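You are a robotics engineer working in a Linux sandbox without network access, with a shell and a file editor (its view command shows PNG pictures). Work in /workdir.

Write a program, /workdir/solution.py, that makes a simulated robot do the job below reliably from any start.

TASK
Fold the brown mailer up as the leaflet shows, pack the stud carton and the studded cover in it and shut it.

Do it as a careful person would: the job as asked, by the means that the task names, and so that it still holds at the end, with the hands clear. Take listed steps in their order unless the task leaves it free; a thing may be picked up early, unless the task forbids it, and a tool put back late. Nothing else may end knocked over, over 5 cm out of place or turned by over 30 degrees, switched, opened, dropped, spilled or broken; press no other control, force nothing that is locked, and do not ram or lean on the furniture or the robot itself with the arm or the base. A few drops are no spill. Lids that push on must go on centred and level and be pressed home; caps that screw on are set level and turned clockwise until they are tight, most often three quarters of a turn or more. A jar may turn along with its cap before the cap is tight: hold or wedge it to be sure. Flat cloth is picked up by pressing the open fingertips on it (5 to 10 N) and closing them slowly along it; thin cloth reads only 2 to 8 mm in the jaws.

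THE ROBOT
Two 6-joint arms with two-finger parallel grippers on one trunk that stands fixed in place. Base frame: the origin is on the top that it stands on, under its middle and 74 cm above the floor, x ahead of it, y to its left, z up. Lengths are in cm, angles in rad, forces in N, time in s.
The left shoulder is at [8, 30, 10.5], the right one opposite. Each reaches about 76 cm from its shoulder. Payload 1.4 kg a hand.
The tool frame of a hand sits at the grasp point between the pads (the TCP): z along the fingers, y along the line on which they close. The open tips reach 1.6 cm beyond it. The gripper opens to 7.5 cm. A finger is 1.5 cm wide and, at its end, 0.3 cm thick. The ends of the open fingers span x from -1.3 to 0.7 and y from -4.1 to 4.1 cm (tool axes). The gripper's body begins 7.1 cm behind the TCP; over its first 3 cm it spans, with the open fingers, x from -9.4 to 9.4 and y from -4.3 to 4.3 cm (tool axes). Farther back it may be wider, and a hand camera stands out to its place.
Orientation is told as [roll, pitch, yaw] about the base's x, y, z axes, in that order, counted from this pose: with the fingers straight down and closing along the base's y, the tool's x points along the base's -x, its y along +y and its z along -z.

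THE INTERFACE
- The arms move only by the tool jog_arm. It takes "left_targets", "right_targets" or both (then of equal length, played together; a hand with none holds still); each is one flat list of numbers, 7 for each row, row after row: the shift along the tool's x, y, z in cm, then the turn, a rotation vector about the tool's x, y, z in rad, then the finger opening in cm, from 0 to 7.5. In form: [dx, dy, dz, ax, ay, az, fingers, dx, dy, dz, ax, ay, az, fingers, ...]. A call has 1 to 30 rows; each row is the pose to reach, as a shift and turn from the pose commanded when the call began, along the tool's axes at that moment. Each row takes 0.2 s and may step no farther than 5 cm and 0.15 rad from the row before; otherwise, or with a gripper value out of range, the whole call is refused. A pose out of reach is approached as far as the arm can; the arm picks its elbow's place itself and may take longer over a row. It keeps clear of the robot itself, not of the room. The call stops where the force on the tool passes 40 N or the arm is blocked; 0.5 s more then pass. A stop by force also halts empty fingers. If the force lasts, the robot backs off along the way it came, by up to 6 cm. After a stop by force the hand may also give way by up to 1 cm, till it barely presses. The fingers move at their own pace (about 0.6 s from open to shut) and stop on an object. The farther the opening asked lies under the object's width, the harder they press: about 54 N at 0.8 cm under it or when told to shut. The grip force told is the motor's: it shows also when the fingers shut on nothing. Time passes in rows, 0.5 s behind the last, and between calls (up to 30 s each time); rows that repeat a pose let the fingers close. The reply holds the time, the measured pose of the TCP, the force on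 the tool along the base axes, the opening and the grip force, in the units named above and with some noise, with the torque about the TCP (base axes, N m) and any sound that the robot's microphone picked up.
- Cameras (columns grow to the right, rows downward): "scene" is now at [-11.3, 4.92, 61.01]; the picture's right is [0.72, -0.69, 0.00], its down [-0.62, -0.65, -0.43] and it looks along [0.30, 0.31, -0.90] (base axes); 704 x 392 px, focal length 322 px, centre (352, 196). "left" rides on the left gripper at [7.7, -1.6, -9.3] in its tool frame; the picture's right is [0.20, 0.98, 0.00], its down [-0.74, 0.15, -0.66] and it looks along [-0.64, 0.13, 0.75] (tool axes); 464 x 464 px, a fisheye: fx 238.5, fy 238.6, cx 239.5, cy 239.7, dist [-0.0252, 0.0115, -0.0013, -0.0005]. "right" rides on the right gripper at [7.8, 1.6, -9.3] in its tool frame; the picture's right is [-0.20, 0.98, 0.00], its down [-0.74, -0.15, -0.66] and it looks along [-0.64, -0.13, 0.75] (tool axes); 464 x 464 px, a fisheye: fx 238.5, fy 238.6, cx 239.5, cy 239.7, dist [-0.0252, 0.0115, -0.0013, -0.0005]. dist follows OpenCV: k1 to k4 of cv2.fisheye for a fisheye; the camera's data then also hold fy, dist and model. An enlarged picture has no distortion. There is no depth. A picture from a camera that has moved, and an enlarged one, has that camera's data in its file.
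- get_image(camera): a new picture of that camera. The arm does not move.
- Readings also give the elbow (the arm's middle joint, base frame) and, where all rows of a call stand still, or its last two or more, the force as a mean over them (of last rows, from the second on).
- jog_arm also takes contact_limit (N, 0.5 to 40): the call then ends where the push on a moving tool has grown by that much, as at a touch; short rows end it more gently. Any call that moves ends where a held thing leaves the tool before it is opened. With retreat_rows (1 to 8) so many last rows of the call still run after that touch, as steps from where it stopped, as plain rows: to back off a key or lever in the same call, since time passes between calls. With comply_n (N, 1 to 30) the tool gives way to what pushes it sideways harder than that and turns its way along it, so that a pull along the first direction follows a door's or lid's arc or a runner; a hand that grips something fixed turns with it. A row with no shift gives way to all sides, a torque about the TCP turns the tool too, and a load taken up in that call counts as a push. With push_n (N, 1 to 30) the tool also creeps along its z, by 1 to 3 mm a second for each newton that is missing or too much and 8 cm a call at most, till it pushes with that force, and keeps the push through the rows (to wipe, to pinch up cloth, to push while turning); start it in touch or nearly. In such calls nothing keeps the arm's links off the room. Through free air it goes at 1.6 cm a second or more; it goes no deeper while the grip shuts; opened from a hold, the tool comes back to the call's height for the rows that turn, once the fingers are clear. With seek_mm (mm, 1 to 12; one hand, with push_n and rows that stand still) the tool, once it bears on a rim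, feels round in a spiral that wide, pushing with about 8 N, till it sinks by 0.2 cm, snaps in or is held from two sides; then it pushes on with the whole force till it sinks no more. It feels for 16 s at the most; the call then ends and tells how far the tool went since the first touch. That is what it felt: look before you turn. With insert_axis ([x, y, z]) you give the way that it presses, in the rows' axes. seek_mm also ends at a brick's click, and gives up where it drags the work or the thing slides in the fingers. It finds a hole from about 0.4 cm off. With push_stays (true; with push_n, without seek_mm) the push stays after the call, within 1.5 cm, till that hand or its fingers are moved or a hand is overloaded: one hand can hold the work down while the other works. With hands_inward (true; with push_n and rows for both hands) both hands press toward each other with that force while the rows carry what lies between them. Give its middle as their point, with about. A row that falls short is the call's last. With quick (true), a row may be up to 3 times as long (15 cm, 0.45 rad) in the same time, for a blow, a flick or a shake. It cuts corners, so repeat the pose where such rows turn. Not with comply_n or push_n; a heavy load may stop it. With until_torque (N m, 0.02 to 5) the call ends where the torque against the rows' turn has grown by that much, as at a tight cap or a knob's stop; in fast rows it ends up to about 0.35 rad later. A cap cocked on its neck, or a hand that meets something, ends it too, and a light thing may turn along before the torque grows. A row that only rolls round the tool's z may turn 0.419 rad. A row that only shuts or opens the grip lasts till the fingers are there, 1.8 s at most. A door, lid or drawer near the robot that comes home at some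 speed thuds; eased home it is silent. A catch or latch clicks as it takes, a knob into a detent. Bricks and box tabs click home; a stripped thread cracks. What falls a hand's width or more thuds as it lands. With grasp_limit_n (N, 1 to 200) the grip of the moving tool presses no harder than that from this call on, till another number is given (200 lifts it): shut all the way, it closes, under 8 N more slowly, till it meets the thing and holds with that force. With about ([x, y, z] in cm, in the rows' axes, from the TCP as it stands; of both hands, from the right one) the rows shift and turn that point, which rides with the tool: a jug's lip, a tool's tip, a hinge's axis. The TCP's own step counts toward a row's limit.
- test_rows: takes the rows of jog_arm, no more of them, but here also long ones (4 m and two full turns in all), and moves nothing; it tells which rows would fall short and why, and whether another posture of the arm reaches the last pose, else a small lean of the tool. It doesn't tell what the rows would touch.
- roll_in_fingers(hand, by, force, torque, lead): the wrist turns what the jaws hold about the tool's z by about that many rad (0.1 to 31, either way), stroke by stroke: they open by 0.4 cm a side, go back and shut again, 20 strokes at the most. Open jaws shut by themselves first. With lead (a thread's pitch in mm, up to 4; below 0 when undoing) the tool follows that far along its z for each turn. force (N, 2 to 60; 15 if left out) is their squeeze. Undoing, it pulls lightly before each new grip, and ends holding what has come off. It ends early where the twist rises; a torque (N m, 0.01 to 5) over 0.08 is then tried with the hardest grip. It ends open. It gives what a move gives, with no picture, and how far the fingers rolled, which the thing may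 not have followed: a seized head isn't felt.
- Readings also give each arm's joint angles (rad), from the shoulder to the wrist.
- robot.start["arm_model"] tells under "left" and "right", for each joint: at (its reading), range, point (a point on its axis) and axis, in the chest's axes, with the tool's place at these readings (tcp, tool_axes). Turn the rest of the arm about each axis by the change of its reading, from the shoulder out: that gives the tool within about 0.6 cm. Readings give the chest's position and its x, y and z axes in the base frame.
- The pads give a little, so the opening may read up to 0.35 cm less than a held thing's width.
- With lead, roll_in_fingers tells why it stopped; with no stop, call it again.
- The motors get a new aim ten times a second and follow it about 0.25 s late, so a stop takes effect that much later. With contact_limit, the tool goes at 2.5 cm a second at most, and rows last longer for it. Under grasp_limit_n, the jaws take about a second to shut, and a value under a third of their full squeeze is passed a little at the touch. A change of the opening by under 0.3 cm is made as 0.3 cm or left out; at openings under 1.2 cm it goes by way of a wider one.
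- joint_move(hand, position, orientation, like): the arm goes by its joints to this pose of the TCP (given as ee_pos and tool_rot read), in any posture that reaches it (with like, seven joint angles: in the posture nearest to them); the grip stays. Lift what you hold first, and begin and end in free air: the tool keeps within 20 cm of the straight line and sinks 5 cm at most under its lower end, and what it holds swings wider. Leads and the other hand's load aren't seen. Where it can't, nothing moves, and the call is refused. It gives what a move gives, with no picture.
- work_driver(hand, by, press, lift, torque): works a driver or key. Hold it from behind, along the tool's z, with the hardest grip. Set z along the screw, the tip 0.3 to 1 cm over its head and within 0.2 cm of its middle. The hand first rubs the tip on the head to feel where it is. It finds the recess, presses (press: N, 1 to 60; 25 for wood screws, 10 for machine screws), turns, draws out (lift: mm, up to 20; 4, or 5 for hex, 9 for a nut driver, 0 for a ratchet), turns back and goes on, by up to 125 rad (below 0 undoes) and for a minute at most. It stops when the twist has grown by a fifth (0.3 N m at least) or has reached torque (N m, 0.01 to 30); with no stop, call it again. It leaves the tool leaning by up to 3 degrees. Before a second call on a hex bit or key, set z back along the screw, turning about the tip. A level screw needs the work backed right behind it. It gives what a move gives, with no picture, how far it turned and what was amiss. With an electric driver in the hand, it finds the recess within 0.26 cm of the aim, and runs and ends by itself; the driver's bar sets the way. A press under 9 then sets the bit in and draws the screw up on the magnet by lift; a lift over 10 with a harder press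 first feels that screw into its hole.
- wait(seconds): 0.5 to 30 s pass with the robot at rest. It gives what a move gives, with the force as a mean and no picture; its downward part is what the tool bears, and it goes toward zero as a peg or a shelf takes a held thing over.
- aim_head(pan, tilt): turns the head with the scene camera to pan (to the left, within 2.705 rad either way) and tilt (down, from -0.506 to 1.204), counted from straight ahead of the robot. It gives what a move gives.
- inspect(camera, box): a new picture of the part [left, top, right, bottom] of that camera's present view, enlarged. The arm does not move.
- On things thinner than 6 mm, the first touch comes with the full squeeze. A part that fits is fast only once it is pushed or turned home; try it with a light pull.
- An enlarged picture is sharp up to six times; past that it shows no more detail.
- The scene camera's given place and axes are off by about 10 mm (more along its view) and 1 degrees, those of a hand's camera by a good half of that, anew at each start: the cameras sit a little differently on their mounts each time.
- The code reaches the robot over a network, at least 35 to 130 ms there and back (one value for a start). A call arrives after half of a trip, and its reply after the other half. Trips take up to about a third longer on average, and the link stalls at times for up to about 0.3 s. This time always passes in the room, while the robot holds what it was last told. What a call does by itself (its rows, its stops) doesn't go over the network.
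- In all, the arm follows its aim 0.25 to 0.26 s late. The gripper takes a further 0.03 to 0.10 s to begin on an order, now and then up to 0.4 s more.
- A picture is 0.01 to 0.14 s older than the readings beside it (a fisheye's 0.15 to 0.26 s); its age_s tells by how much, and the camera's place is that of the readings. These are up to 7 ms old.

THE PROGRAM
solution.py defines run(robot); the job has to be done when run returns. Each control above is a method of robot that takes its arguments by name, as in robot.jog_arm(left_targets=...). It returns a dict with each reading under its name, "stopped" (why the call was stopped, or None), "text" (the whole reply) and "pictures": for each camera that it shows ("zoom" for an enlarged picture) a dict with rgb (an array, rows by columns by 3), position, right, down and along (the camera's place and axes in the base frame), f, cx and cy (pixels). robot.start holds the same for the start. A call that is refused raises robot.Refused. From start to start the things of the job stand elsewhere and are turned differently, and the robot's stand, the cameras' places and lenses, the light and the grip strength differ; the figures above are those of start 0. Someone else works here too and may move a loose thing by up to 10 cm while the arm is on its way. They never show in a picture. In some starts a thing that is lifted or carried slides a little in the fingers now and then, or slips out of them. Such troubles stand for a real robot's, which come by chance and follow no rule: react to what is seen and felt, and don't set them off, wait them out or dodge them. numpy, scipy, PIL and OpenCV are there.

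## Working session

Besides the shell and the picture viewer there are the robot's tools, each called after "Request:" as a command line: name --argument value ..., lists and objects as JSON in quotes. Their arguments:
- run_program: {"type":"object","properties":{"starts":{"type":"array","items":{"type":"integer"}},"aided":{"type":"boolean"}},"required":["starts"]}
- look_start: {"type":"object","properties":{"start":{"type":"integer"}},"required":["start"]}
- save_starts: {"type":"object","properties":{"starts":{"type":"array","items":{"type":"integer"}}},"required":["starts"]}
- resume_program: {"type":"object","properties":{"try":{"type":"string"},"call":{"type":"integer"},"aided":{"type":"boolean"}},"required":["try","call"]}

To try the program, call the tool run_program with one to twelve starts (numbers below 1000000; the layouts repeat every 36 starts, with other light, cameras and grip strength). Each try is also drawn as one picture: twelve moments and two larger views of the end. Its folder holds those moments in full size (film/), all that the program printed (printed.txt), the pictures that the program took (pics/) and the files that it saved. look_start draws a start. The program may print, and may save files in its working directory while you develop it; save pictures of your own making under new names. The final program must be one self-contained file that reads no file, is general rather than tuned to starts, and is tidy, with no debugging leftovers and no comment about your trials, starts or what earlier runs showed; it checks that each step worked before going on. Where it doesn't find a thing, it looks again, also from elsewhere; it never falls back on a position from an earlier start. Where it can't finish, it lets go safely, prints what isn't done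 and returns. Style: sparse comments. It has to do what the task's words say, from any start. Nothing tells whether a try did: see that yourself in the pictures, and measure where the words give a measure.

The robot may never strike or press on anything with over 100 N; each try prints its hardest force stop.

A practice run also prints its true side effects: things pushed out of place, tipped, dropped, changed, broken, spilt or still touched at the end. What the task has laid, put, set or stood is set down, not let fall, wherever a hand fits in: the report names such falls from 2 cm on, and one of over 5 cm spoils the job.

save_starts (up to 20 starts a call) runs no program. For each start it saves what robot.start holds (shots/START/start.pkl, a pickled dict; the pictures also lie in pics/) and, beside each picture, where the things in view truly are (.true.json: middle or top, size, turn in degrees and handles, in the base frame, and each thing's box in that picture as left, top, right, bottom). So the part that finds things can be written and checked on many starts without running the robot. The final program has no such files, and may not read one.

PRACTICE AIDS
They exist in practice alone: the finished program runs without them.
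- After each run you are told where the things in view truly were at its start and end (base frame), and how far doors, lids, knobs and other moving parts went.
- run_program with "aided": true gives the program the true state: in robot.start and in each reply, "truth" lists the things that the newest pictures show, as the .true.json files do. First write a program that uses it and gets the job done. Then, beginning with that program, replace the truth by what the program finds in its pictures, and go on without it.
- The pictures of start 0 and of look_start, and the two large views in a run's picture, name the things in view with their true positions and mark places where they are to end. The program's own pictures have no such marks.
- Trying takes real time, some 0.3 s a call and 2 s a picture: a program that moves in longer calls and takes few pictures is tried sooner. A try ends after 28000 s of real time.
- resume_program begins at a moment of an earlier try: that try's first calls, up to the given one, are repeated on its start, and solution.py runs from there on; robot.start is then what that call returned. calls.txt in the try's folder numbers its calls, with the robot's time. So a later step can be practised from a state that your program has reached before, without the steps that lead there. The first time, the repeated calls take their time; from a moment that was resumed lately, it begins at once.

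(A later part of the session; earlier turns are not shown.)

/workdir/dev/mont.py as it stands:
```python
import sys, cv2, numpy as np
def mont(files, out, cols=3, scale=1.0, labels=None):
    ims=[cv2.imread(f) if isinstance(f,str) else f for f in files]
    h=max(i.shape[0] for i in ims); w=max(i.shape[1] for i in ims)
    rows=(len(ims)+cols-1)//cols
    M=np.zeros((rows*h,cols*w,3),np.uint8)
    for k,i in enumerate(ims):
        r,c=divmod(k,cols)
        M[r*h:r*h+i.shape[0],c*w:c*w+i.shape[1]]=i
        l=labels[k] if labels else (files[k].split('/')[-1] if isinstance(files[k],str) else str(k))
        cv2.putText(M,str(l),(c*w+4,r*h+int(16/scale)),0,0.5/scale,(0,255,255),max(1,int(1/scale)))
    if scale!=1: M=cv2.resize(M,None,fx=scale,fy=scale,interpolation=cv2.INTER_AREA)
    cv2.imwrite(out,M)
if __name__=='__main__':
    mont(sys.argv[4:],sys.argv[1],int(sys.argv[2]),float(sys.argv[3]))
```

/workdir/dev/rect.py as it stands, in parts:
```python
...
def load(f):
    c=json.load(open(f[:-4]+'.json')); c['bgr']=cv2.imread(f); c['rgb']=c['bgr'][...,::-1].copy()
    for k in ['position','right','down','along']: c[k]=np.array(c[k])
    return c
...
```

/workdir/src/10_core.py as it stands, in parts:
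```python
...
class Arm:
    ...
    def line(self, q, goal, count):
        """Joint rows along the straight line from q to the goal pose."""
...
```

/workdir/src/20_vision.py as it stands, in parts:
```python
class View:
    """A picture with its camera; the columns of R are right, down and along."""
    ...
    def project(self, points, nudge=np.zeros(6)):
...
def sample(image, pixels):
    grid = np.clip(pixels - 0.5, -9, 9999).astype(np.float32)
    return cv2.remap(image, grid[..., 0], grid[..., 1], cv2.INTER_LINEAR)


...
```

Request:
run_program --starts '[13,2,8,17]' --aided true

```text
start 13: the program ran to its end; ended at 812 s after 419 calls; force stops 0; side effects: none; picture: runs/063_start13/film.png
truly, at the start (base frame, cm): brown mailer middle [21.8, 1.4, 0.2], turned 79.0 degrees; stud carton middle [9.1, 60.9, 1.0], turned -2.0 degrees; brown mailer inside top [21.4, 1.5, 0.3], turned 79.0 degrees; studded cover middle [19.3, 36.6, 0.9], turned -129.0 degrees; brown mailer left front ear middle [28.2, -13.3, 0.2], turned to -0.0 degrees (shut 90.0, open 0.0); brown mailer left inner wall middle [17.9, -18.8, 0.2], turned to 0.0 degrees (shut 90.0, open 0.0); brown mailer left wall top middle [18.6, -15.6, 0.2], turned to 0.0 degrees (shut 90.0, open 0.0); brown mailer left outer wall middle [19.2, -12.2, 0.2], turned to 0.0 degrees (shut 90.0, open 0.0); brown mailer front wall middle [30.8, -0.3, 0.2], turned to 0.0 degrees (shut 90.0, open 0.0); brown mailer left back ear middle [10.4, -9.9, 0.2], turned to 0.0 degrees (shut 90.0, open 0.0); brown mailer right inner wall middle [25.6, 21.7, 0.2], turned to 0.0 degrees (shut 90.0, open 0.0); brown mailer back wall middle [12.7, 3.1, 0.2], turned to -0.0 degrees (shut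 90.0, open 0.0); brown mailer right front ear middle [33.2, 12.7, 0.2], turned to -0.0 degrees (shut 90.0, open 0.0); brown mailer right wall top middle [25.0, 18.4, 0.2], turned to 0.0 degrees (shut 90.0, open 0.0)
truly, at the end (base frame, cm): brown mailer middle [23.2, -24.7, 0.2], turned -4.0 degrees; stud carton middle [26.6, -6.3, 1.0], turned -156.0 degrees; brown mailer inside top [23.2, -24.3, 0.3], turned -4.0 degrees; studded cover middle [23.6, 0.7, 0.9], turned 24.0 degrees; brown mailer front wall middle [22.7, -30.8, 3.2], turned to 90.3 degrees (shut 90.0, open 0.0); brown mailer right front ear middle [34.4, -29.1, 3.1], turned to 68.2 degrees (shut 90.0, open 0.0); brown mailer right inner wall middle [39.9, -25.9, 4.0], turned to 5.1 degrees (shut 90.0, open 0.0); brown mailer right outer wall middle [37.1, -25.7, 0.2], turned to 1.2 degrees (shut 90.0, open 0.0); brown mailer left wall top middle [12.7, -23.9, 6.3], turned to 78.5 degrees (shut 90.0, open 0.0); brown mailer lid middle [23.6, -19.0, 12.2], turned to 1.5 degrees (shut 90.0, open 0.0); brown mailer right back ear middle [34.6, -22.1, 3.0], turned to 74.7 degrees (shut 90.0, open 0.0); brown mailer right wall top middle [40.1, -25.9, 0.6], turned to 87.3 degrees (shut 90.0, open 0.0); brown mailer tuck flap middle [23.6, -19.4, 20.9], turned to 1.2 degrees (shut 90.0, open 0.0); brown mailer right lid wing middle [35.5, -19.9, 12.4], turned to 0.6 degrees (shut 90.0, open 0.0); brown mailer left outer wall middle [12.4, -23.9, 3.2], turned to 89.7 degrees (shut 90.0, open 0.0); brown mailer back wall middle [23.6, -18.6, 3.2], turned to 91.2 degrees (shut 90.0, open 0.0)
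truly, parts that move: brown mailer left front ear turns from 90 (shut) to 0 (open) degrees: -0 at the start, -2.1 to 135.1 on the way, 89.6 at the end; brown mailer left inner wall turns from 90 (shut) to 0 (open) degrees: 0 at the start, 0 to 109.5 on the way, 100.7 at the end; brown mailer left wall top turns from 90 (shut) to 0 (open) degrees: 0 at the start, 0 to 92.7 on the way, 78.5 at the end; brown mailer left outer wall turns from 90 (shut) to 0 (open) degrees: 0 at the start, -7.6 to 90.4 on the way, 89.7 at the end; brown mailer front wall turns from 90 (shut) to 0 (open) degrees: 0 at the start, -0.4 to 136.1 on the way, 90.3 at the end; brown mailer left back ear turns from 90 (shut) to 0 (open) degrees: 0 at the start, -15.5 to 129.4 on the way, 89.6 at the end; brown mailer right inner wall turns from 90 (shut) to 0 (open) degrees: 0 at the start, -0.2 to 11.1 on the way, 5.1 at the end; brown mailer back wall turns from 90 (shut) to 0 (open) degrees: -0 at the start, -0.8 to 139.1 on the way, 91.2 at the end

start 2: the program ran to its end; ended at 467 s after 285 calls; force stops 0; side effects: none; picture: runs/063_start2/film.png
truly, at the start (base frame, cm): brown mailer middle [25.8, -18.5, 0.2], turned 121.0 degrees; stud carton middle [21.8, 22.0, 1.0], turned -54.0 degrees; brown mailer inside top [25.4, -18.7, 0.3], turned 121.0 degrees; studded cover middle [27.5, 9.0, 0.9], turned -57.0 degrees; brown mailer left front ear middle [40.4, -25.1, 0.2], turned to -0.0 degrees (shut 90.0, open 0.0); brown mailer left wall top middle [34.7, -33.3, 0.2], turned to 0.0 degrees (shut 90.0, open 0.0); brown mailer left outer wall middle [32.9, -30.4, 0.2], turned to 0.0 degrees (shut 90.0, open 0.0); brown mailer left inner wall middle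 [36.4, -36.1, 0.2], turned to 0.0 degrees (shut 90.0, open 0.0); brown mailer left back ear middle [24.8, -34.5, 0.2], turned to 0.0 degrees (shut 90.0, open 0.0); brown mailer front wall middle [33.6, -13.7, 0.2], turned to 0.0 degrees (shut 90.0, open 0.0); brown mailer back wall middle [17.9, -23.2, 0.2], turned to -0.0 degrees (shut 90.0, open 0.0); brown mailer left lid wing middle [16.2, -38.2, 0.2], turned to 0.0 degrees (shut 90.0, open 0.0); brown mailer lid middle [10.1, -27.9, 0.2], turned to -0.0 degrees (shut 90.0, open 0.0); brown mailer right front ear middle [26.7, -2.5, 0.2], turned to -0.0 degrees (shut 90.0, open 0.0); brown mailer right outer wall middle [18.6, -6.6, 0.2], turned to 0.0 degrees (shut 90.0, open 0.0); brown mailer right back ear middle [11.2, -11.8, 0.2], turned to 0.0 degrees (shut 90.0, open 0.0)
truly, at the end (base frame, cm): brown mailer middle [30.9, 1.7, 0.2], turned -92.0 degrees; stud carton middle [29.2, 37.1, 1.0], turned -105.0 degrees; brown mailer inside top [31.3, 1.7, 0.3], turned -92.0 degrees; studded cover middle [19.0, 38.6, 0.9], turned 76.0 degrees; brown mailer left front ear middle [22.3, 15.3, 0.2], turned to -0.0 degrees (shut 90.0, open 0.0); brown mailer front wall middle [21.7, 2.0, 0.2], turned to 1.1 degrees (shut 90.0, open 0.0); brown mailer left outer wall middle [31.4, 15.6, 0.2], turned to -0.0 degrees (shut 90.0, open 0.0); brown mailer left wall top middle [31.5, 19.0, 0.2], turned to 0.1 degrees (shut 90.0, open 0.0); brown mailer left inner wall middle [31.6, 22.3, 0.2], turned to 0.1 degrees (shut 90.0, open 0.0); brown mailer right front ear middle [21.4, -11.2, 0.2], turned to 0.2 degrees (shut 90.0, open 0.0); brown mailer left back ear middle [40.4, 14.6, 0.2], turned to 0.1 degrees (shut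 90.0, open 0.0); brown mailer back wall middle [40.1, 1.4, 0.2], turned to -0.0 degrees (shut 90.0, open 0.0); brown mailer right outer wall middle [30.4, -12.2, 0.2], turned to 0.3 degrees (shut 90.0, open 0.0); brown mailer right wall top middle [30.3, -15.6, 0.2], turned to 0.3 degrees (shut 90.0, open 0.0); brown mailer right back ear middle [39.5, -11.8, 0.2], turned to 0.3 degrees (shut 90.0, open 0.0); brown mailer right inner wall middle [30.2, -18.9, 0.2], turned to -0.0 degrees (shut 90.0, open 0.0)
truly, parts that move: brown mailer left front ear turns from 90 (shut) to 0 (open) degrees: -0 at the start, -0 to 0.1 on the way, -0 at the end; brown mailer left wall top turns from 90 (shut) to 0 (open) degrees: 0 at the start, -0.1 to 0.1 on the way, 0.1 at the end; brown mailer left outer wall turns from 90 (shut) to 0 (open) degrees: 0 at the start, 0 to 0 on the way, -0 at the end; brown mailer left inner wall turns from 90 (shut) to 0 (open) degrees: 0 at the start, 0 to 0.1 on the way, 0.1 at the end; brown mailer left back ear turns from 90 (shut) to 0 (open) degrees: 0 at the start, 0 to 0.1 on the way, 0.1 at the end; brown mailer front wall turns from 90 (shut) to 0 (open) degrees: 0 at the start, -0.4 to 1.1 on the way, 1.1 at the end; brown mailer back wall turns from 90 (shut) to 0 (open) degrees: -0 at the start, -0.5 to 0.1 on the way, -0 at the end; brown mailer left lid wing turns from 90 (shut) to 0 (open) degrees: 0 at the start, 0 to 0.1 on the way, 0.1 at the end

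start 8: the program ran to its end; ended at 422 s after 251 calls; force stops 0; side effects: spares box left back ear is still touched; picture: runs/063_start8/film.png
truly, at the start (base frame, cm): brown mailer middle [26.9, 20.3, 0.2], turned 83.0 degrees; stud carton middle [5.1, 57.8, 1.0], turned 126.0 degrees; brown mailer inside top [26.5, 20.4, 0.3], turned 83.0 degrees; studded cover middle [9.7, 46.7, 0.9], turned -170.0 degrees; brown mailer right front ear middle [37.5, 32.3, 0.2], turned to -0.0 degrees (shut 90.0, open 0.0); brown mailer front wall middle [36.0, 19.2, 0.2], turned to 0.0 degrees (shut 90.0, open 0.0); brown mailer right outer wall middle [28.6, 34.1, 0.2], turned to 0.0 degrees (shut 90.0, open 0.0); brown mailer right wall top middle [29.0, 37.5, 0.2], turned to 0.0 degrees (shut 90.0, open 0.0); brown mailer right inner wall middle [29.4, 40.8, 0.2], turned to 0.0 degrees (shut 90.0, open 0.0); brown mailer right back ear middle [19.5, 34.6, 0.2], turned to 0.0 degrees (shut 90.0, open 0.0); brown mailer back wall middle [17.8, 21.4, 0.2], turned to -0.0 degrees (shut 90.0, open 0.0); brown mailer left front ear middle [34.3, 6.1, 0.2], turned to -0.0 degrees (shut 90.0, open 0.0); brown mailer left outer wall middle [25.2, 6.5, 0.2], turned to 0.0 degrees (shut 90.0, open 0.0); brown mailer left wall top middle [24.8, 3.2, 0.2], turned to 0.0 degrees (shut 90.0, open 0.0); brown mailer left back ear middle [16.3, 8.3, 0.2], turned to 0.0 degrees (shut 90.0, open 0.0); brown mailer lid middle [8.8, 22.5, 0.2], turned to -0.0 degrees (shut 90.0, open 0.0)
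truly, at the end (base frame, cm): brown mailer middle [26.8, -2.0, 2.0], turned -90.0 degrees; stud carton middle [5.1, 57.8, 1.0], turned 126.0 degrees; brown mailer inside top [27.1, -2.0, 2.2], turned -90.0 degrees; studded cover middle [9.7, 46.7, 0.9], turned -170.0 degrees; brown mailer left back ear middle [34.5, 10.9, 6.4], turned to 29.9 degrees (shut 90.0, open 0.0); brown mailer left lid wing middle [43.2, 10.0, 9.8], turned to -0.8 degrees (shut 90.0, open 0.0); brown mailer left outer wall middle [26.8, 11.9, 2.0], turned to -0.0 degrees (shut 90.0, open 0.0); brown mailer left wall top middle [26.8, 15.3, 2.0], turned to 0.2 degrees (shut 90.0, open 0.0); brown mailer right lid wing middle [43.3, -14.0, 9.8], turned to 0.2 degrees (shut 90.0, open 0.0); brown mailer left inner wall middle [26.8, 18.6, 2.0], turned to -0.0 degrees (shut 90.0, open 0.0); brown mailer tuck flap middle [50.7, -2.0, 14.0], turned to -0.0 degrees (shut 90.0, open 0.0); brown mailer back wall middle [35.3, -2.0, 5.3], turned to 13.8 degrees (shut 90.0, open 0.0); brown mailer lid middle [43.1, -2.0, 9.8], turned to -1.1 degrees (shut 90.0, open 0.0); brown mailer left front ear middle [19.6, 11.2, 2.8], turned to -1.0 degrees (shut 90.0, open 0.0); brown mailer right back ear middle [35.2, -15.2, 5.2], turned to 0.0 degrees (shut 90.0, open 0.0); brown mailer front wall middle [19.6, -2.0, 2.9], turned to 81.5 degrees (shut 90.0, open 0.0)
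truly, parts that move: brown mailer right front ear turns from 90 (shut) to 0 (open) degrees: -0 at the start, -10.2 to 0.1 on the way, -1.1 at the end; brown mailer front wall turns from 90 (shut) to 0 (open) degrees: 0 at the start, -0.4 to 141.1 on the way, 81.5 at the end; brown mailer right outer wall turns from 90 (shut) to 0 (open) degrees: 0 at the start, -0.3 to 0.1 on the way, 0 at the end; brown mailer right wall top turns from 90 (shut) to 0 (open) degrees: 0 at the start, 0 to 0.2 on the way, 0.2 at the end; brown mailer right inner wall turns from 90 (shut) to 0 (open) degrees: 0 at the start, 0 to 0 on the way, 0 at the end; brown mailer right back ear turns from 90 (shut) to 0 (open) degrees: 0 at the start, 0 to 0.1 on the way, 0 at the end; brown mailer back wall turns from 90 (shut) to 0 (open) degrees: -0 at the start, -0.5 to 13.8 on the way, 13.8 at the end; brown mailer left front ear turns from 90 (shut) to 0 (open) degrees: -0 at the start, -10.2 to 0.1 on the way, -1 at the end

start 17: the program ran to its end; ended at 132 s after 96 calls; force stops 0; side effects: sp cover on the floor; picture: runs/063_start17/film.png
truly, at the start (base frame, cm): brown mailer middle [34.4, -29.3, 0.2], turned 98.0 degrees; stud carton middle [31.1, 11.6, 1.0], turned -49.0 degrees; brown mailer inside top [34.0, -29.3, 0.3], turned 98.0 degrees; studded cover middle [26.9, 24.1, 0.9], turned 31.0 degrees; brown mailer front wall middle [43.5, -28.0, 0.2], turned to 0.0 degrees (shut 90.0, open 0.0); brown mailer left front ear middle [45.2, -41.1, 0.2], turned to -0.0 degrees (shut 90.0, open 0.0); brown mailer left outer wall middle [36.3, -43.1, 0.2], turned to 0.0 degrees (shut 90.0, open 0.0); brown mailer back wall middle [25.2, -30.6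, 0.2], turned to -0.0 degrees (shut 90.0, open 0.0); brown mailer right front ear middle [41.5, -14.9, 0.2], turned to -0.0 degrees (shut 90.0, open 0.0); brown mailer right outer wall middle [32.5, -15.5, 0.2], turned to 0.0 degrees (shut 90.0, open 0.0); brown mailer left wall top middle [36.7, -46.4, 0.2], turned to 0.0 degrees (shut 90.0, open 0.0); brown mailer left back ear middle [27.2, -43.6, 0.2], turned to 0.0 degrees (shut 90.0, open 0.0); brown mailer right wall top middle [32.0, -12.2, 0.2], turned to 0.0 degrees (shut 90.0, open 0.0); brown mailer right back ear middle [23.6, -17.4, 0.2], turned to 0.0 degrees (shut 90.0, open 0.0); brown mailer left inner wall middle [37.2, -49.7, 0.2], turned to 0.0 degrees (shut 90.0, open 0.0); brown mailer right inner wall middle [31.5, -8.9, 0.2], turned to 0.0 degrees (shut 90.0, open 0.0)
truly, at the end (base frame, cm): brown mailer middle [34.4, -29.3, 0.2], turned 98.0 degrees; stud carton middle [31.1, 11.6, 1.0], turned -49.0 degrees; brown mailer inside top [34.0, -29.3, 0.3], turned 98.0 degrees; studded cover middle [35.0, -6.8, -73.1], turned -65.0 degrees; brown mailer left lid wing middle [17.8, -43.7, 0.2], turned to 0.0 degrees (shut 90.0, open 0.0); felt dauber middle [18.0, 82.0, 3.2], turned 90.0 degrees; brown mailer left back ear middle [27.2, -43.6, 0.2], turned to 0.0 degrees (shut 90.0, open 0.0); felt dauber middle [26.0, 82.0, 3.2], turned 90.0 degrees; brown mailer left inner wall middle [37.2, -49.7, 0.2], turned to 0.0 degrees (shut 90.0, open 0.0); brown mailer left wall top middle [36.7, -46.4, 0.2], turned to 0.0 degrees (shut 90.0, open 0.0); brown mailer left outer wall middle [36.3, -43.1, 0.2], turned to 0.0 degrees (shut 90.0, open 0.0); brown mailer tuck flap middle [7.7, -33.0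, 0.2], turned to -0.0 degrees (shut 90.0, open 0.0); brown mailer lid middle [16.3, -31.8, 0.2], turned to -0.0 degrees (shut 90.0, open 0.0); brown mailer back wall middle [25.2, -30.6, 0.2], turned to -0.0 degrees (shut 90.0, open 0.0); leaflet middle [-14.0, -40.0, 13.3], turned 94.0 degrees; brown mailer left front ear middle [45.2, -41.1, 0.2], turned to -0.0 degrees (shut 90.0, open 0.0)
truly, parts that move: brown mailer front wall turns from 90 (shut) to 0 (open) degrees: 0 at the start, 0 to 0 on the way, 0 at the end; brown mailer left front ear turns from 90 (shut) to 0 (open) degrees: -0 at the start, -0 to -0 on the way, -0 at the end; brown mailer left outer wall turns from 90 (shut) to 0 (open) degrees: 0 at the start, 0 to 0 on the way, 0 at the end; brown mailer back wall turns from 90 (shut) to 0 (open) degrees: -0 at the start, -0 to -0 on the way, -0 at the end; brown mailer right front ear turns from 90 (shut) to 0 (open) degrees: -0 at the start, -0 to -0 on the way, -0 at the end; brown mailer right outer wall turns from 90 (shut) to 0 (open) degrees: 0 at the start, 0 to 0 on the way, 0 at the end; brown mailer left wall top turns from 90 (shut) to 0 (open) degrees: 0 at the start, 0 to 0 on the way, 0 at the end; brown mailer left back ear turns from 90 (shut) to 0 (open) degrees: 0 at the start, 0 to 0 on the way, 0 at the end
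```

```bash
cd /workdir; for d in runs/063_*; do echo == $d; grep -E "MARK|edge" $d/log.txt | cut -c1-170; tail -4 $d/log.txt | cut -c1-200; done
```

```text
== runs/063_start13
[36] MARK [ 21.77   1.37 169.44] 11 t=54 box [ 21.8   1.4 169. ]  
[80] MARK parked t=121 box [ 21.8   1.4 169. ]  
[209] MARK [25.67  0.12 -0.5 ] 26 1.05 t=313 box [25.7  0.  -1. ]  
[222] edge 37.91776165896182
[235] MARK square t=356 box [28.2  1.3  0. ]  
[252] MARK front t=411 box [28.6 -1.8  1. ]  FW=80
[273] MARK back t=462 box [ 24.5  -6.8 -10. ]  FW=79 BW=79
[294] MARK ears R t=524 box [27.5 -7.1 -7. ]  FW=80 BW=71 rFE=72 rBE=75
[312] MARK ears L t=572 box [ 27.8  -7.4 -11. ]  FW=89 BW=71 lFE=78 rFE=71 lBE=75 rBE=75
[339] MARK side L t=639 box [27.5  6.9  7. ]  FW=88 BW=88 lFE=90 rFE=71 lBE=90 rBE=74 lOW=90 lWT=80 lIW=100
[373] MARK side R t=734 box [24.8 -2.3 21. ]  FW=90 BW=88 lFE=90 rFE=68 lBE=90 rBE=75 lOW=90 rOW=2 lWT=78 rWT=88 lIW=101 rIW=5
[419] MARK packed t=812 box [ 23.2 -24.7  86. ]  FW=90 BW=91 lFE=90 rFE=68 lBE=90 rBE=75 lOW=90 lWT=78 rWT=87 lIW=101 rIW=5 LID=2
  File "/workdir/dev/sol.py", line 301, in swing
    raise Failed(f"the {arm.name} arm cannot reach {np.round(p, 1)}")
sol.Failed: the left arm cannot reach [ 12.5 -27.1  10.2]

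== runs/063_start17
[36] MARK [ 34.11 -29.69 187.44] 11 t=56 box [  34.4  -29.3 -172. ]  
  File "/workdir/dev/sol.py", line 811, in locate_thing
    raise Failed(f"the {name} was not found")
sol.Failed: the cover was not found

== runs/063_start2
[36] MARK [ 25.77 -18.85 210.5 ] 11 t=55 box [  25.8  -18.5 -149. ]  
[82] MARK parked t=132 box [  25.8  -18.5 -149. ]  
[251] MARK [25.38 -0.54  0.64] 26 1.14 t=394 box [25.3  0.   1. ]  
[264] edge 42.884118986256425
[277] MARK square t=439 box [27.6  1.8  0. ]  
  File "/workdir/dev/sol.py", line 174, in line
    raise Failed(f"the {self.name} arm cannot reach {np.round(goal[0], 1)}")
sol.Failed: the left arm cannot reach [24.3  7.8  2.2]

== runs/063_start8
[36] MARK [ 26.88  20.64 173.49] 11 t=58 box [ 26.9  20.3 173. ]  
[42] MARK parked t=62 box [ 26.9  20.3 173. ]  
[203] MARK [26.22  0.15 -2.43] 26 1.12 t=300 box [26.3 -0.1 -3. ]  
[216] edge 42.9664463903389
[229] MARK square t=344 box [27.7  1.   0. ]  
[245] MARK front t=402 box [28.7 -3.1  0. ]  FW=82
  File "/workdir/dev/sol.py", line 174, in line
    raise Failed(f"the {self.name} arm cannot reach {np.round(goal[0], 1)}")
sol.Failed: the right arm cannot reach [ 54.7 -15.1   6.5]
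```

```bash
cd /workdir; sed -n 3,22p runs/063_start17/log.txt | cut -c1-200; echo; grep -E "LOOK|CHEAT" runs/063_start13/log.txt | cut -c1-150; echo;  sed -n '/MARK parked/,/MARK \[/p' runs/063_start2/log.txt | cut -c1-150 | head -36
```

```text
[36] MARK [ 34.11 -29.69 187.44] 11 t=56 box [  34.4  -29.3 -172. ]  
[39] carton 0.9574710726737976 [ 31.2  11.3 131. ] err 0.1 -0.3 0
[42] cover 0.7891834378242493 [26.78 23.74 30.  ] err -0.1 -0.4 -1
[42] park cover left 3.8568551168462104 0 0 [30. 37. 75.]
[45] hand cover 0.6546654105186462 [26.76 24.32 29.  ] err -0.1 0.2 -2
     l p [26.81 24.15  0.05] dp [-0.08  0.08 -0.05] dR [0.1 0.1 0. ] F [-0.4, -0.3, 2.0] op 5.37
[49] 24.7
     l p [29.94 36.88  0.13] dp [-0.2   0.04  0.24] dR [0.3 0.2 0.1] F [-0.6, 2.0, 5.5] op 5.37
   [53] TXT ['heard: thud']
[58] cover 0.5946654081344604 [ 36.92  52.56 170.  ] err 1.9 59.4 55
[61] cover 0.585914671421051 [ 37.44  48.72 235.  ] err 2.4 55.5 -60
[64] cover 0.5977687239646912 [ 37.1  -54.16  12.  ] err 2.1 -47.4 77
[68] cover 0.5928217768669128 [ 36.92  52.56 170.  ] err 1.9 59.4 55
[71] cover 0.5885469913482666 [ 37.38  48.64 235.  ] err 2.4 55.4 -60
[74] cover 0.5581735968589783 [ 38.36 -53.92  15.  ] err 3.4 -47.1 80
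[79] cover 0.5255818367004395 [27.24 12.72 87.  ] err -7.8 19.5 -28
[82] cover 0.5347291231155396 [27.24 12.72 87.  ] err -7.8 19.5 -28
[85] cover 0.5026246905326843 [ -5.34 -56.48 134.  ] err -40.3 -49.7 19
[90] cover 0.591963529586792 [ 17.1   76.54 121.  ] err -17.9 83.3 6
[93] cover 0.4452698528766632 [ 23.7   72.54 145.  ] err -11.3 79.3 30

[83] LOOK 0.094 err [0.13 0.13 0.02] moved [ 0.15  0.16 -0.42]  0.2s
[101] LOOK 0.027 err [-0.02  0.15 -0.08] moved [ -4.48  -4.65 -34.08]  0.2s
[113] LOOK 0.025 err [-0.02  0.09  0.29] moved [-2.02  0.14 -0.63]  0.2s
[130] LOOK 0.021 err [-0.04  0.12 -0.35] moved [ -1.84  -2.06 -21.44]  0.2s
[149] LOOK 0.028 err [-0.1   0.12  0.51] moved [ -0.37  -0.61 -30.49]  0.2s
[163] LOOK 0.030 err [-0.09  0.07  0.31] moved [ 0.11 -0.43 -4.69]  0.2s
[235] LOOK 0.031 err [-0.04  0.18  0.52] moved [-0.27 -0.28  0.01]  0.2s
[252] LOOK 0.034 err [-0.05  0.24 -0.06] moved [0.39 0.44 0.94]  0.4s
[273] LOOK 0.019 err [0.1  0.16 0.03] moved [ -2.4    2.36 -13.97] FW=83/79 BW=80/79 0.5s
[279] LOOK 0.022 err [0.39 0.25 2.  ] moved [ 0.99 -0.75  1.  ] FW=90/89 BW=77/75 0.3s
[294] LOOK 0.020 err [0.16 0.09 0.06] moved [ 0.66 -0.01  1.06] FW=90/80 BW=73/71 0.3s
[300] LOOK 0.082 err [0.04 0.1  0.43] moved [ 0.74 -0.2  -1.57] FW=90/89 BW=72/71 0.3s
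[312] LOOK 0.084 err [0.08 0.11 0.75] moved [ 0.14 -0.09 -0.69] FW=90/89 BW=72/71 0.3s
[339] LOOK 0.019 err [0.   0.32 0.26] moved [ 0.5   0.22 -0.74] FW=90/88 BW=89/88 0.2s
[373] LOOK 0.111 err [-0.04 -0.72  3.14] moved [-3.24  0.98 24.14] FW=90/90 BW=88/88 0.3s
[419] LOOK 0.405 err [ -0.66  -0.87 -32.88] moved [ -2.23 -22.55  28.98] FW=92/90 BW=84/91 0.3s
   CHEAT

[82] MARK parked t=132 box [  25.8  -18.5 -149. ]  
[85] LOOK 0.185 err [-0.16 -0.25  0.13] moved [-0.13  0.09  0.63]  0.2s
[89]     [ 25.61 -14.8  211.13] [  25.7  -16.7 -148. ] [ 0.28  0.97 -0.43] 3.5
[90]     [ 25.58 -10.85 211.13] [  25.7  -13.5 -147. ] [ 0.55  1.29 -0.43] 1.7
[91]     [ 25.55  -6.9  211.13] [  25.8  -10.8 -147. ] [ 0.7   1.51 -0.43] 2.3
[92]     [ 25.52  -2.95 211.13] [  26.   -8. -146.] [ 0.56  1.7  -0.43] 3.5
[93]     [ 25.49   1.   211.13] [  26.   -5. -145.] [ 0.45  1.43 -0.43] 4.3
[94]     [ 25.49   1.   211.13] [  26.   -5. -145.] [ 0.33  1.13 -0.43] 5.8
[95]     [ 25.49   1.   211.13] [  26.   -5. -145.] [ 0.22  0.89 -0.43] 5.1
[100] LOOK 0.048 err [ 0.07 -0.23 -0.26] moved [ 0.58 -6.23  3.61]  0.2s
[104]     [ 25.73  -2.12 214.74] [  25.9   -4.  -145. ] [ 0.23  0.74 -0.24] 1.9
[105]     [ 25.39   0.99 214.74] [  25.8   -1.9 -144. ] [ 0.34  1.11 -0.24] 1.2
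[106]     [ 25.39   0.99 214.74] [  25.9   -1.6 -144. ] [ 0.39  1.21 -0.24] 2.4
[107]     [ 25.39   0.99 214.74] [  25.9   -1.6 -144. ] [ 0.39  1.18 -0.24] 1.3
[112] LOOK 0.049 err [-0.02 -0.25  0.02] moved [ 0.49 -2.84  1.28]  0.2s
[117]     [ 25.79  -1.38 230.64] [  25.9   -1.5 -137. ] [-0.89  0.4  -0.15] [ 1.06  0.25 -0.42] 3.7 1.8
[118]     [ 25.69  -0.91 245.25] [  26.    -0.8 -124. ] [-1.3   0.73 -0.15] [ 1.2   0.23 -0.42] 5.0 1.6
[119]     [ 25.59  -0.44 259.86] [  25.4   -0.4 -113. ] [-1.47  0.75 -0.15] [ 1.04  0.09 -0.42] 3.0 0.2
[120]     [ 25.5    0.02 274.48] [  24.4    0.1 -105. ] [-1.11  0.13 -0.15] [ 0.83  0.21 -0.42] 4.1 0.9
[121]     [ 25.4    0.49 289.09] [ 23.7   0.  -97. ] [-0.5  -1.11 -0.15] [ 0.5   0.28 -0.42] 3.4 0.1
[122]     [ 25.4    0.49 289.09] [ 23.7  -0.3 -96. ] [ 0.13 -1.79 -0.15] [ 0.2   0.33 -0.42] 2.1 5.1
[123]     [ 25.4    0.49 289.09] [ 23.7  -0.5 -95. ] [ 0.69 -2.01 -0.15] [-0.14  0.35 -0.42] 2.8 4.2
   [125] TIGHT arms 4.4 trunk 4.2
[129] LOOK 0.019 err [-0.09 -0.25  0.03] moved [ -1.79  -1.24 -24.06]  0.2s
[134]     [ 23.95  -0.61 279.17] [ 24.3  -0.7 -86. ] [-0.68  0.63  0.  ] [ 0.33 -0.46 -0.02] 3.8 2.6
[135]     [ 24.28  -0.48 293.31] [ 24.5  -0.8 -76. ] [-0.93  0.78  0.  ] [ 0.56 -0.51 -0.02] 3.1 2.4
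[136]     [ 24.62  -0.35 307.45] [ 24.6  -0.7 -69. ] [-1.    0.82  0.  ] [ 0.68 -0.36 -0.02] 3.0 1.7
[137]     [ 24.96  -0.21 321.59] [ 25.4  -0.8 -64. ] [-1.33  0.73  0.  ] [ 0.66 -0.04 -0.02] 3.4 0.1
[138]     [ 25.29  -0.08 335.72] [ 26.6  -0.6 -62. ] [-1.62  0.67  0.  ] [ 0.59  0.07 -0.02] 2.5 0.1
[139]     [ 25.63   0.05 349.86] [ 28.1   0.  -59. ] [-1.25  0.61  0.  ] [ 0.45  0.08 -0.02] 1.4 0.4
[140]     [ 25.97   0.18 364.  ] [ 29.5   1.  -56. ] [-0.93  0.2   0.  ] [ 0.47  0.03 -0.02] -0.4 -0.2
[141]     [ 25.97   0.18 364.  ] [ 29.5   1.  -56. ] [-0.28  0.05  0.  ] [ 0.37 -0.01 -0.02] -0.2 1.4
[142]     [ 25.97   0.18 364.  ] [ 29.5   1.  -56. ] [ 0.3 -0.1  0. ] [ 0.27 -0.06 -0.02] 0.6 2.8
[148] LOOK 0.136 err [  1.   -10.69 118.75] moved [ 4.54 -9.87 58.75]  0.2s
   CHEAT
[153]     [ 28.6    0.78 -44.  ] [ 29.3   0.7 -50. ] [-1.13  0.42 -0.08] [ 0.78 -0.21 -0.37] 3.5 3.0
```

View /workdir/runs/063_start17/film.png

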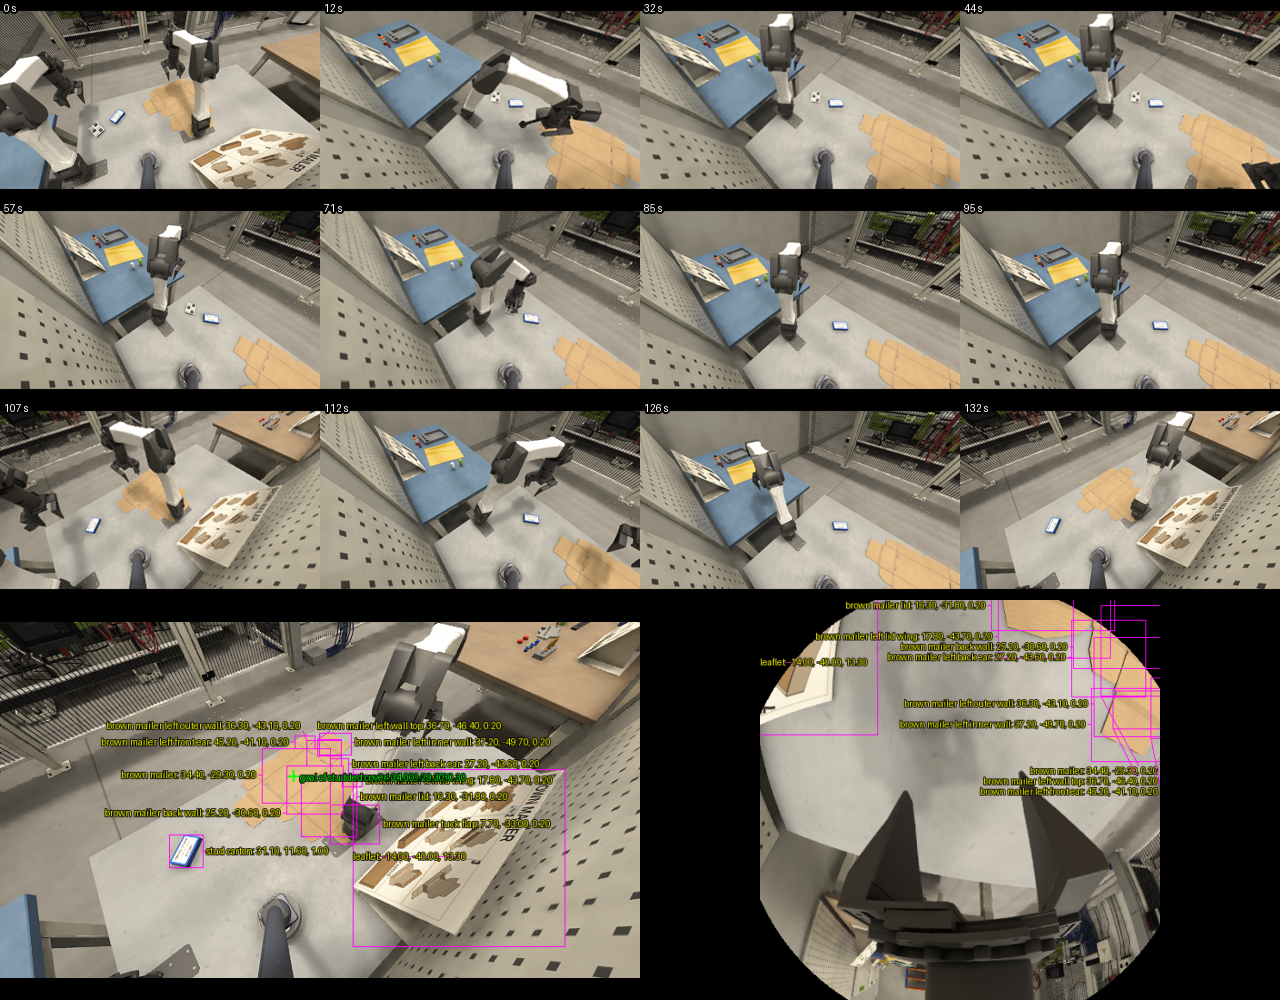

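```bash
cd /workdir; cat > /tmp/m.py <<'E'
import sys; sys.path.insert(0,'/workdir/dev')
from h import *
from mont import mont
ims=[];S=[1,2,3,5,6,7,9,11,14,15,16,17,18,20,22,24,26,27,28,29,33,34,13,8]
k=2.0
for s in S:
    st=pickle.load(open(f'/workdir/shots/{s}/start.pkl','rb')); v=View(st['pictures']['scene'],'scene',st)
    ys,xs=np.meshgrid(np.arange(80,-105,-1/k),np.arange(56,-26,-1/k))
    im=sample(v.rgb,v.project(np.dstack([xs,ys,xs*0])))[...,::-1].copy()
    for y in range(-100,80,10): cv2.line(im,(int((80-y)*k),int(33*k)),(int((80-y)*k),int((35+3*(y%50==0))*k)),(0,0,255))
    for x in range(-20,56,10): cv2.line(im,(int(79*k),int((56-x)*k)),(int(81*k),int((56-x)*k)),(255,0,0))
    ims.append(im)
mont(ims,'/workdir/viz/a.png',4,1,[str(i) for i in S])
E
python3 /tmp/m.py
```

```text
(no output)
```

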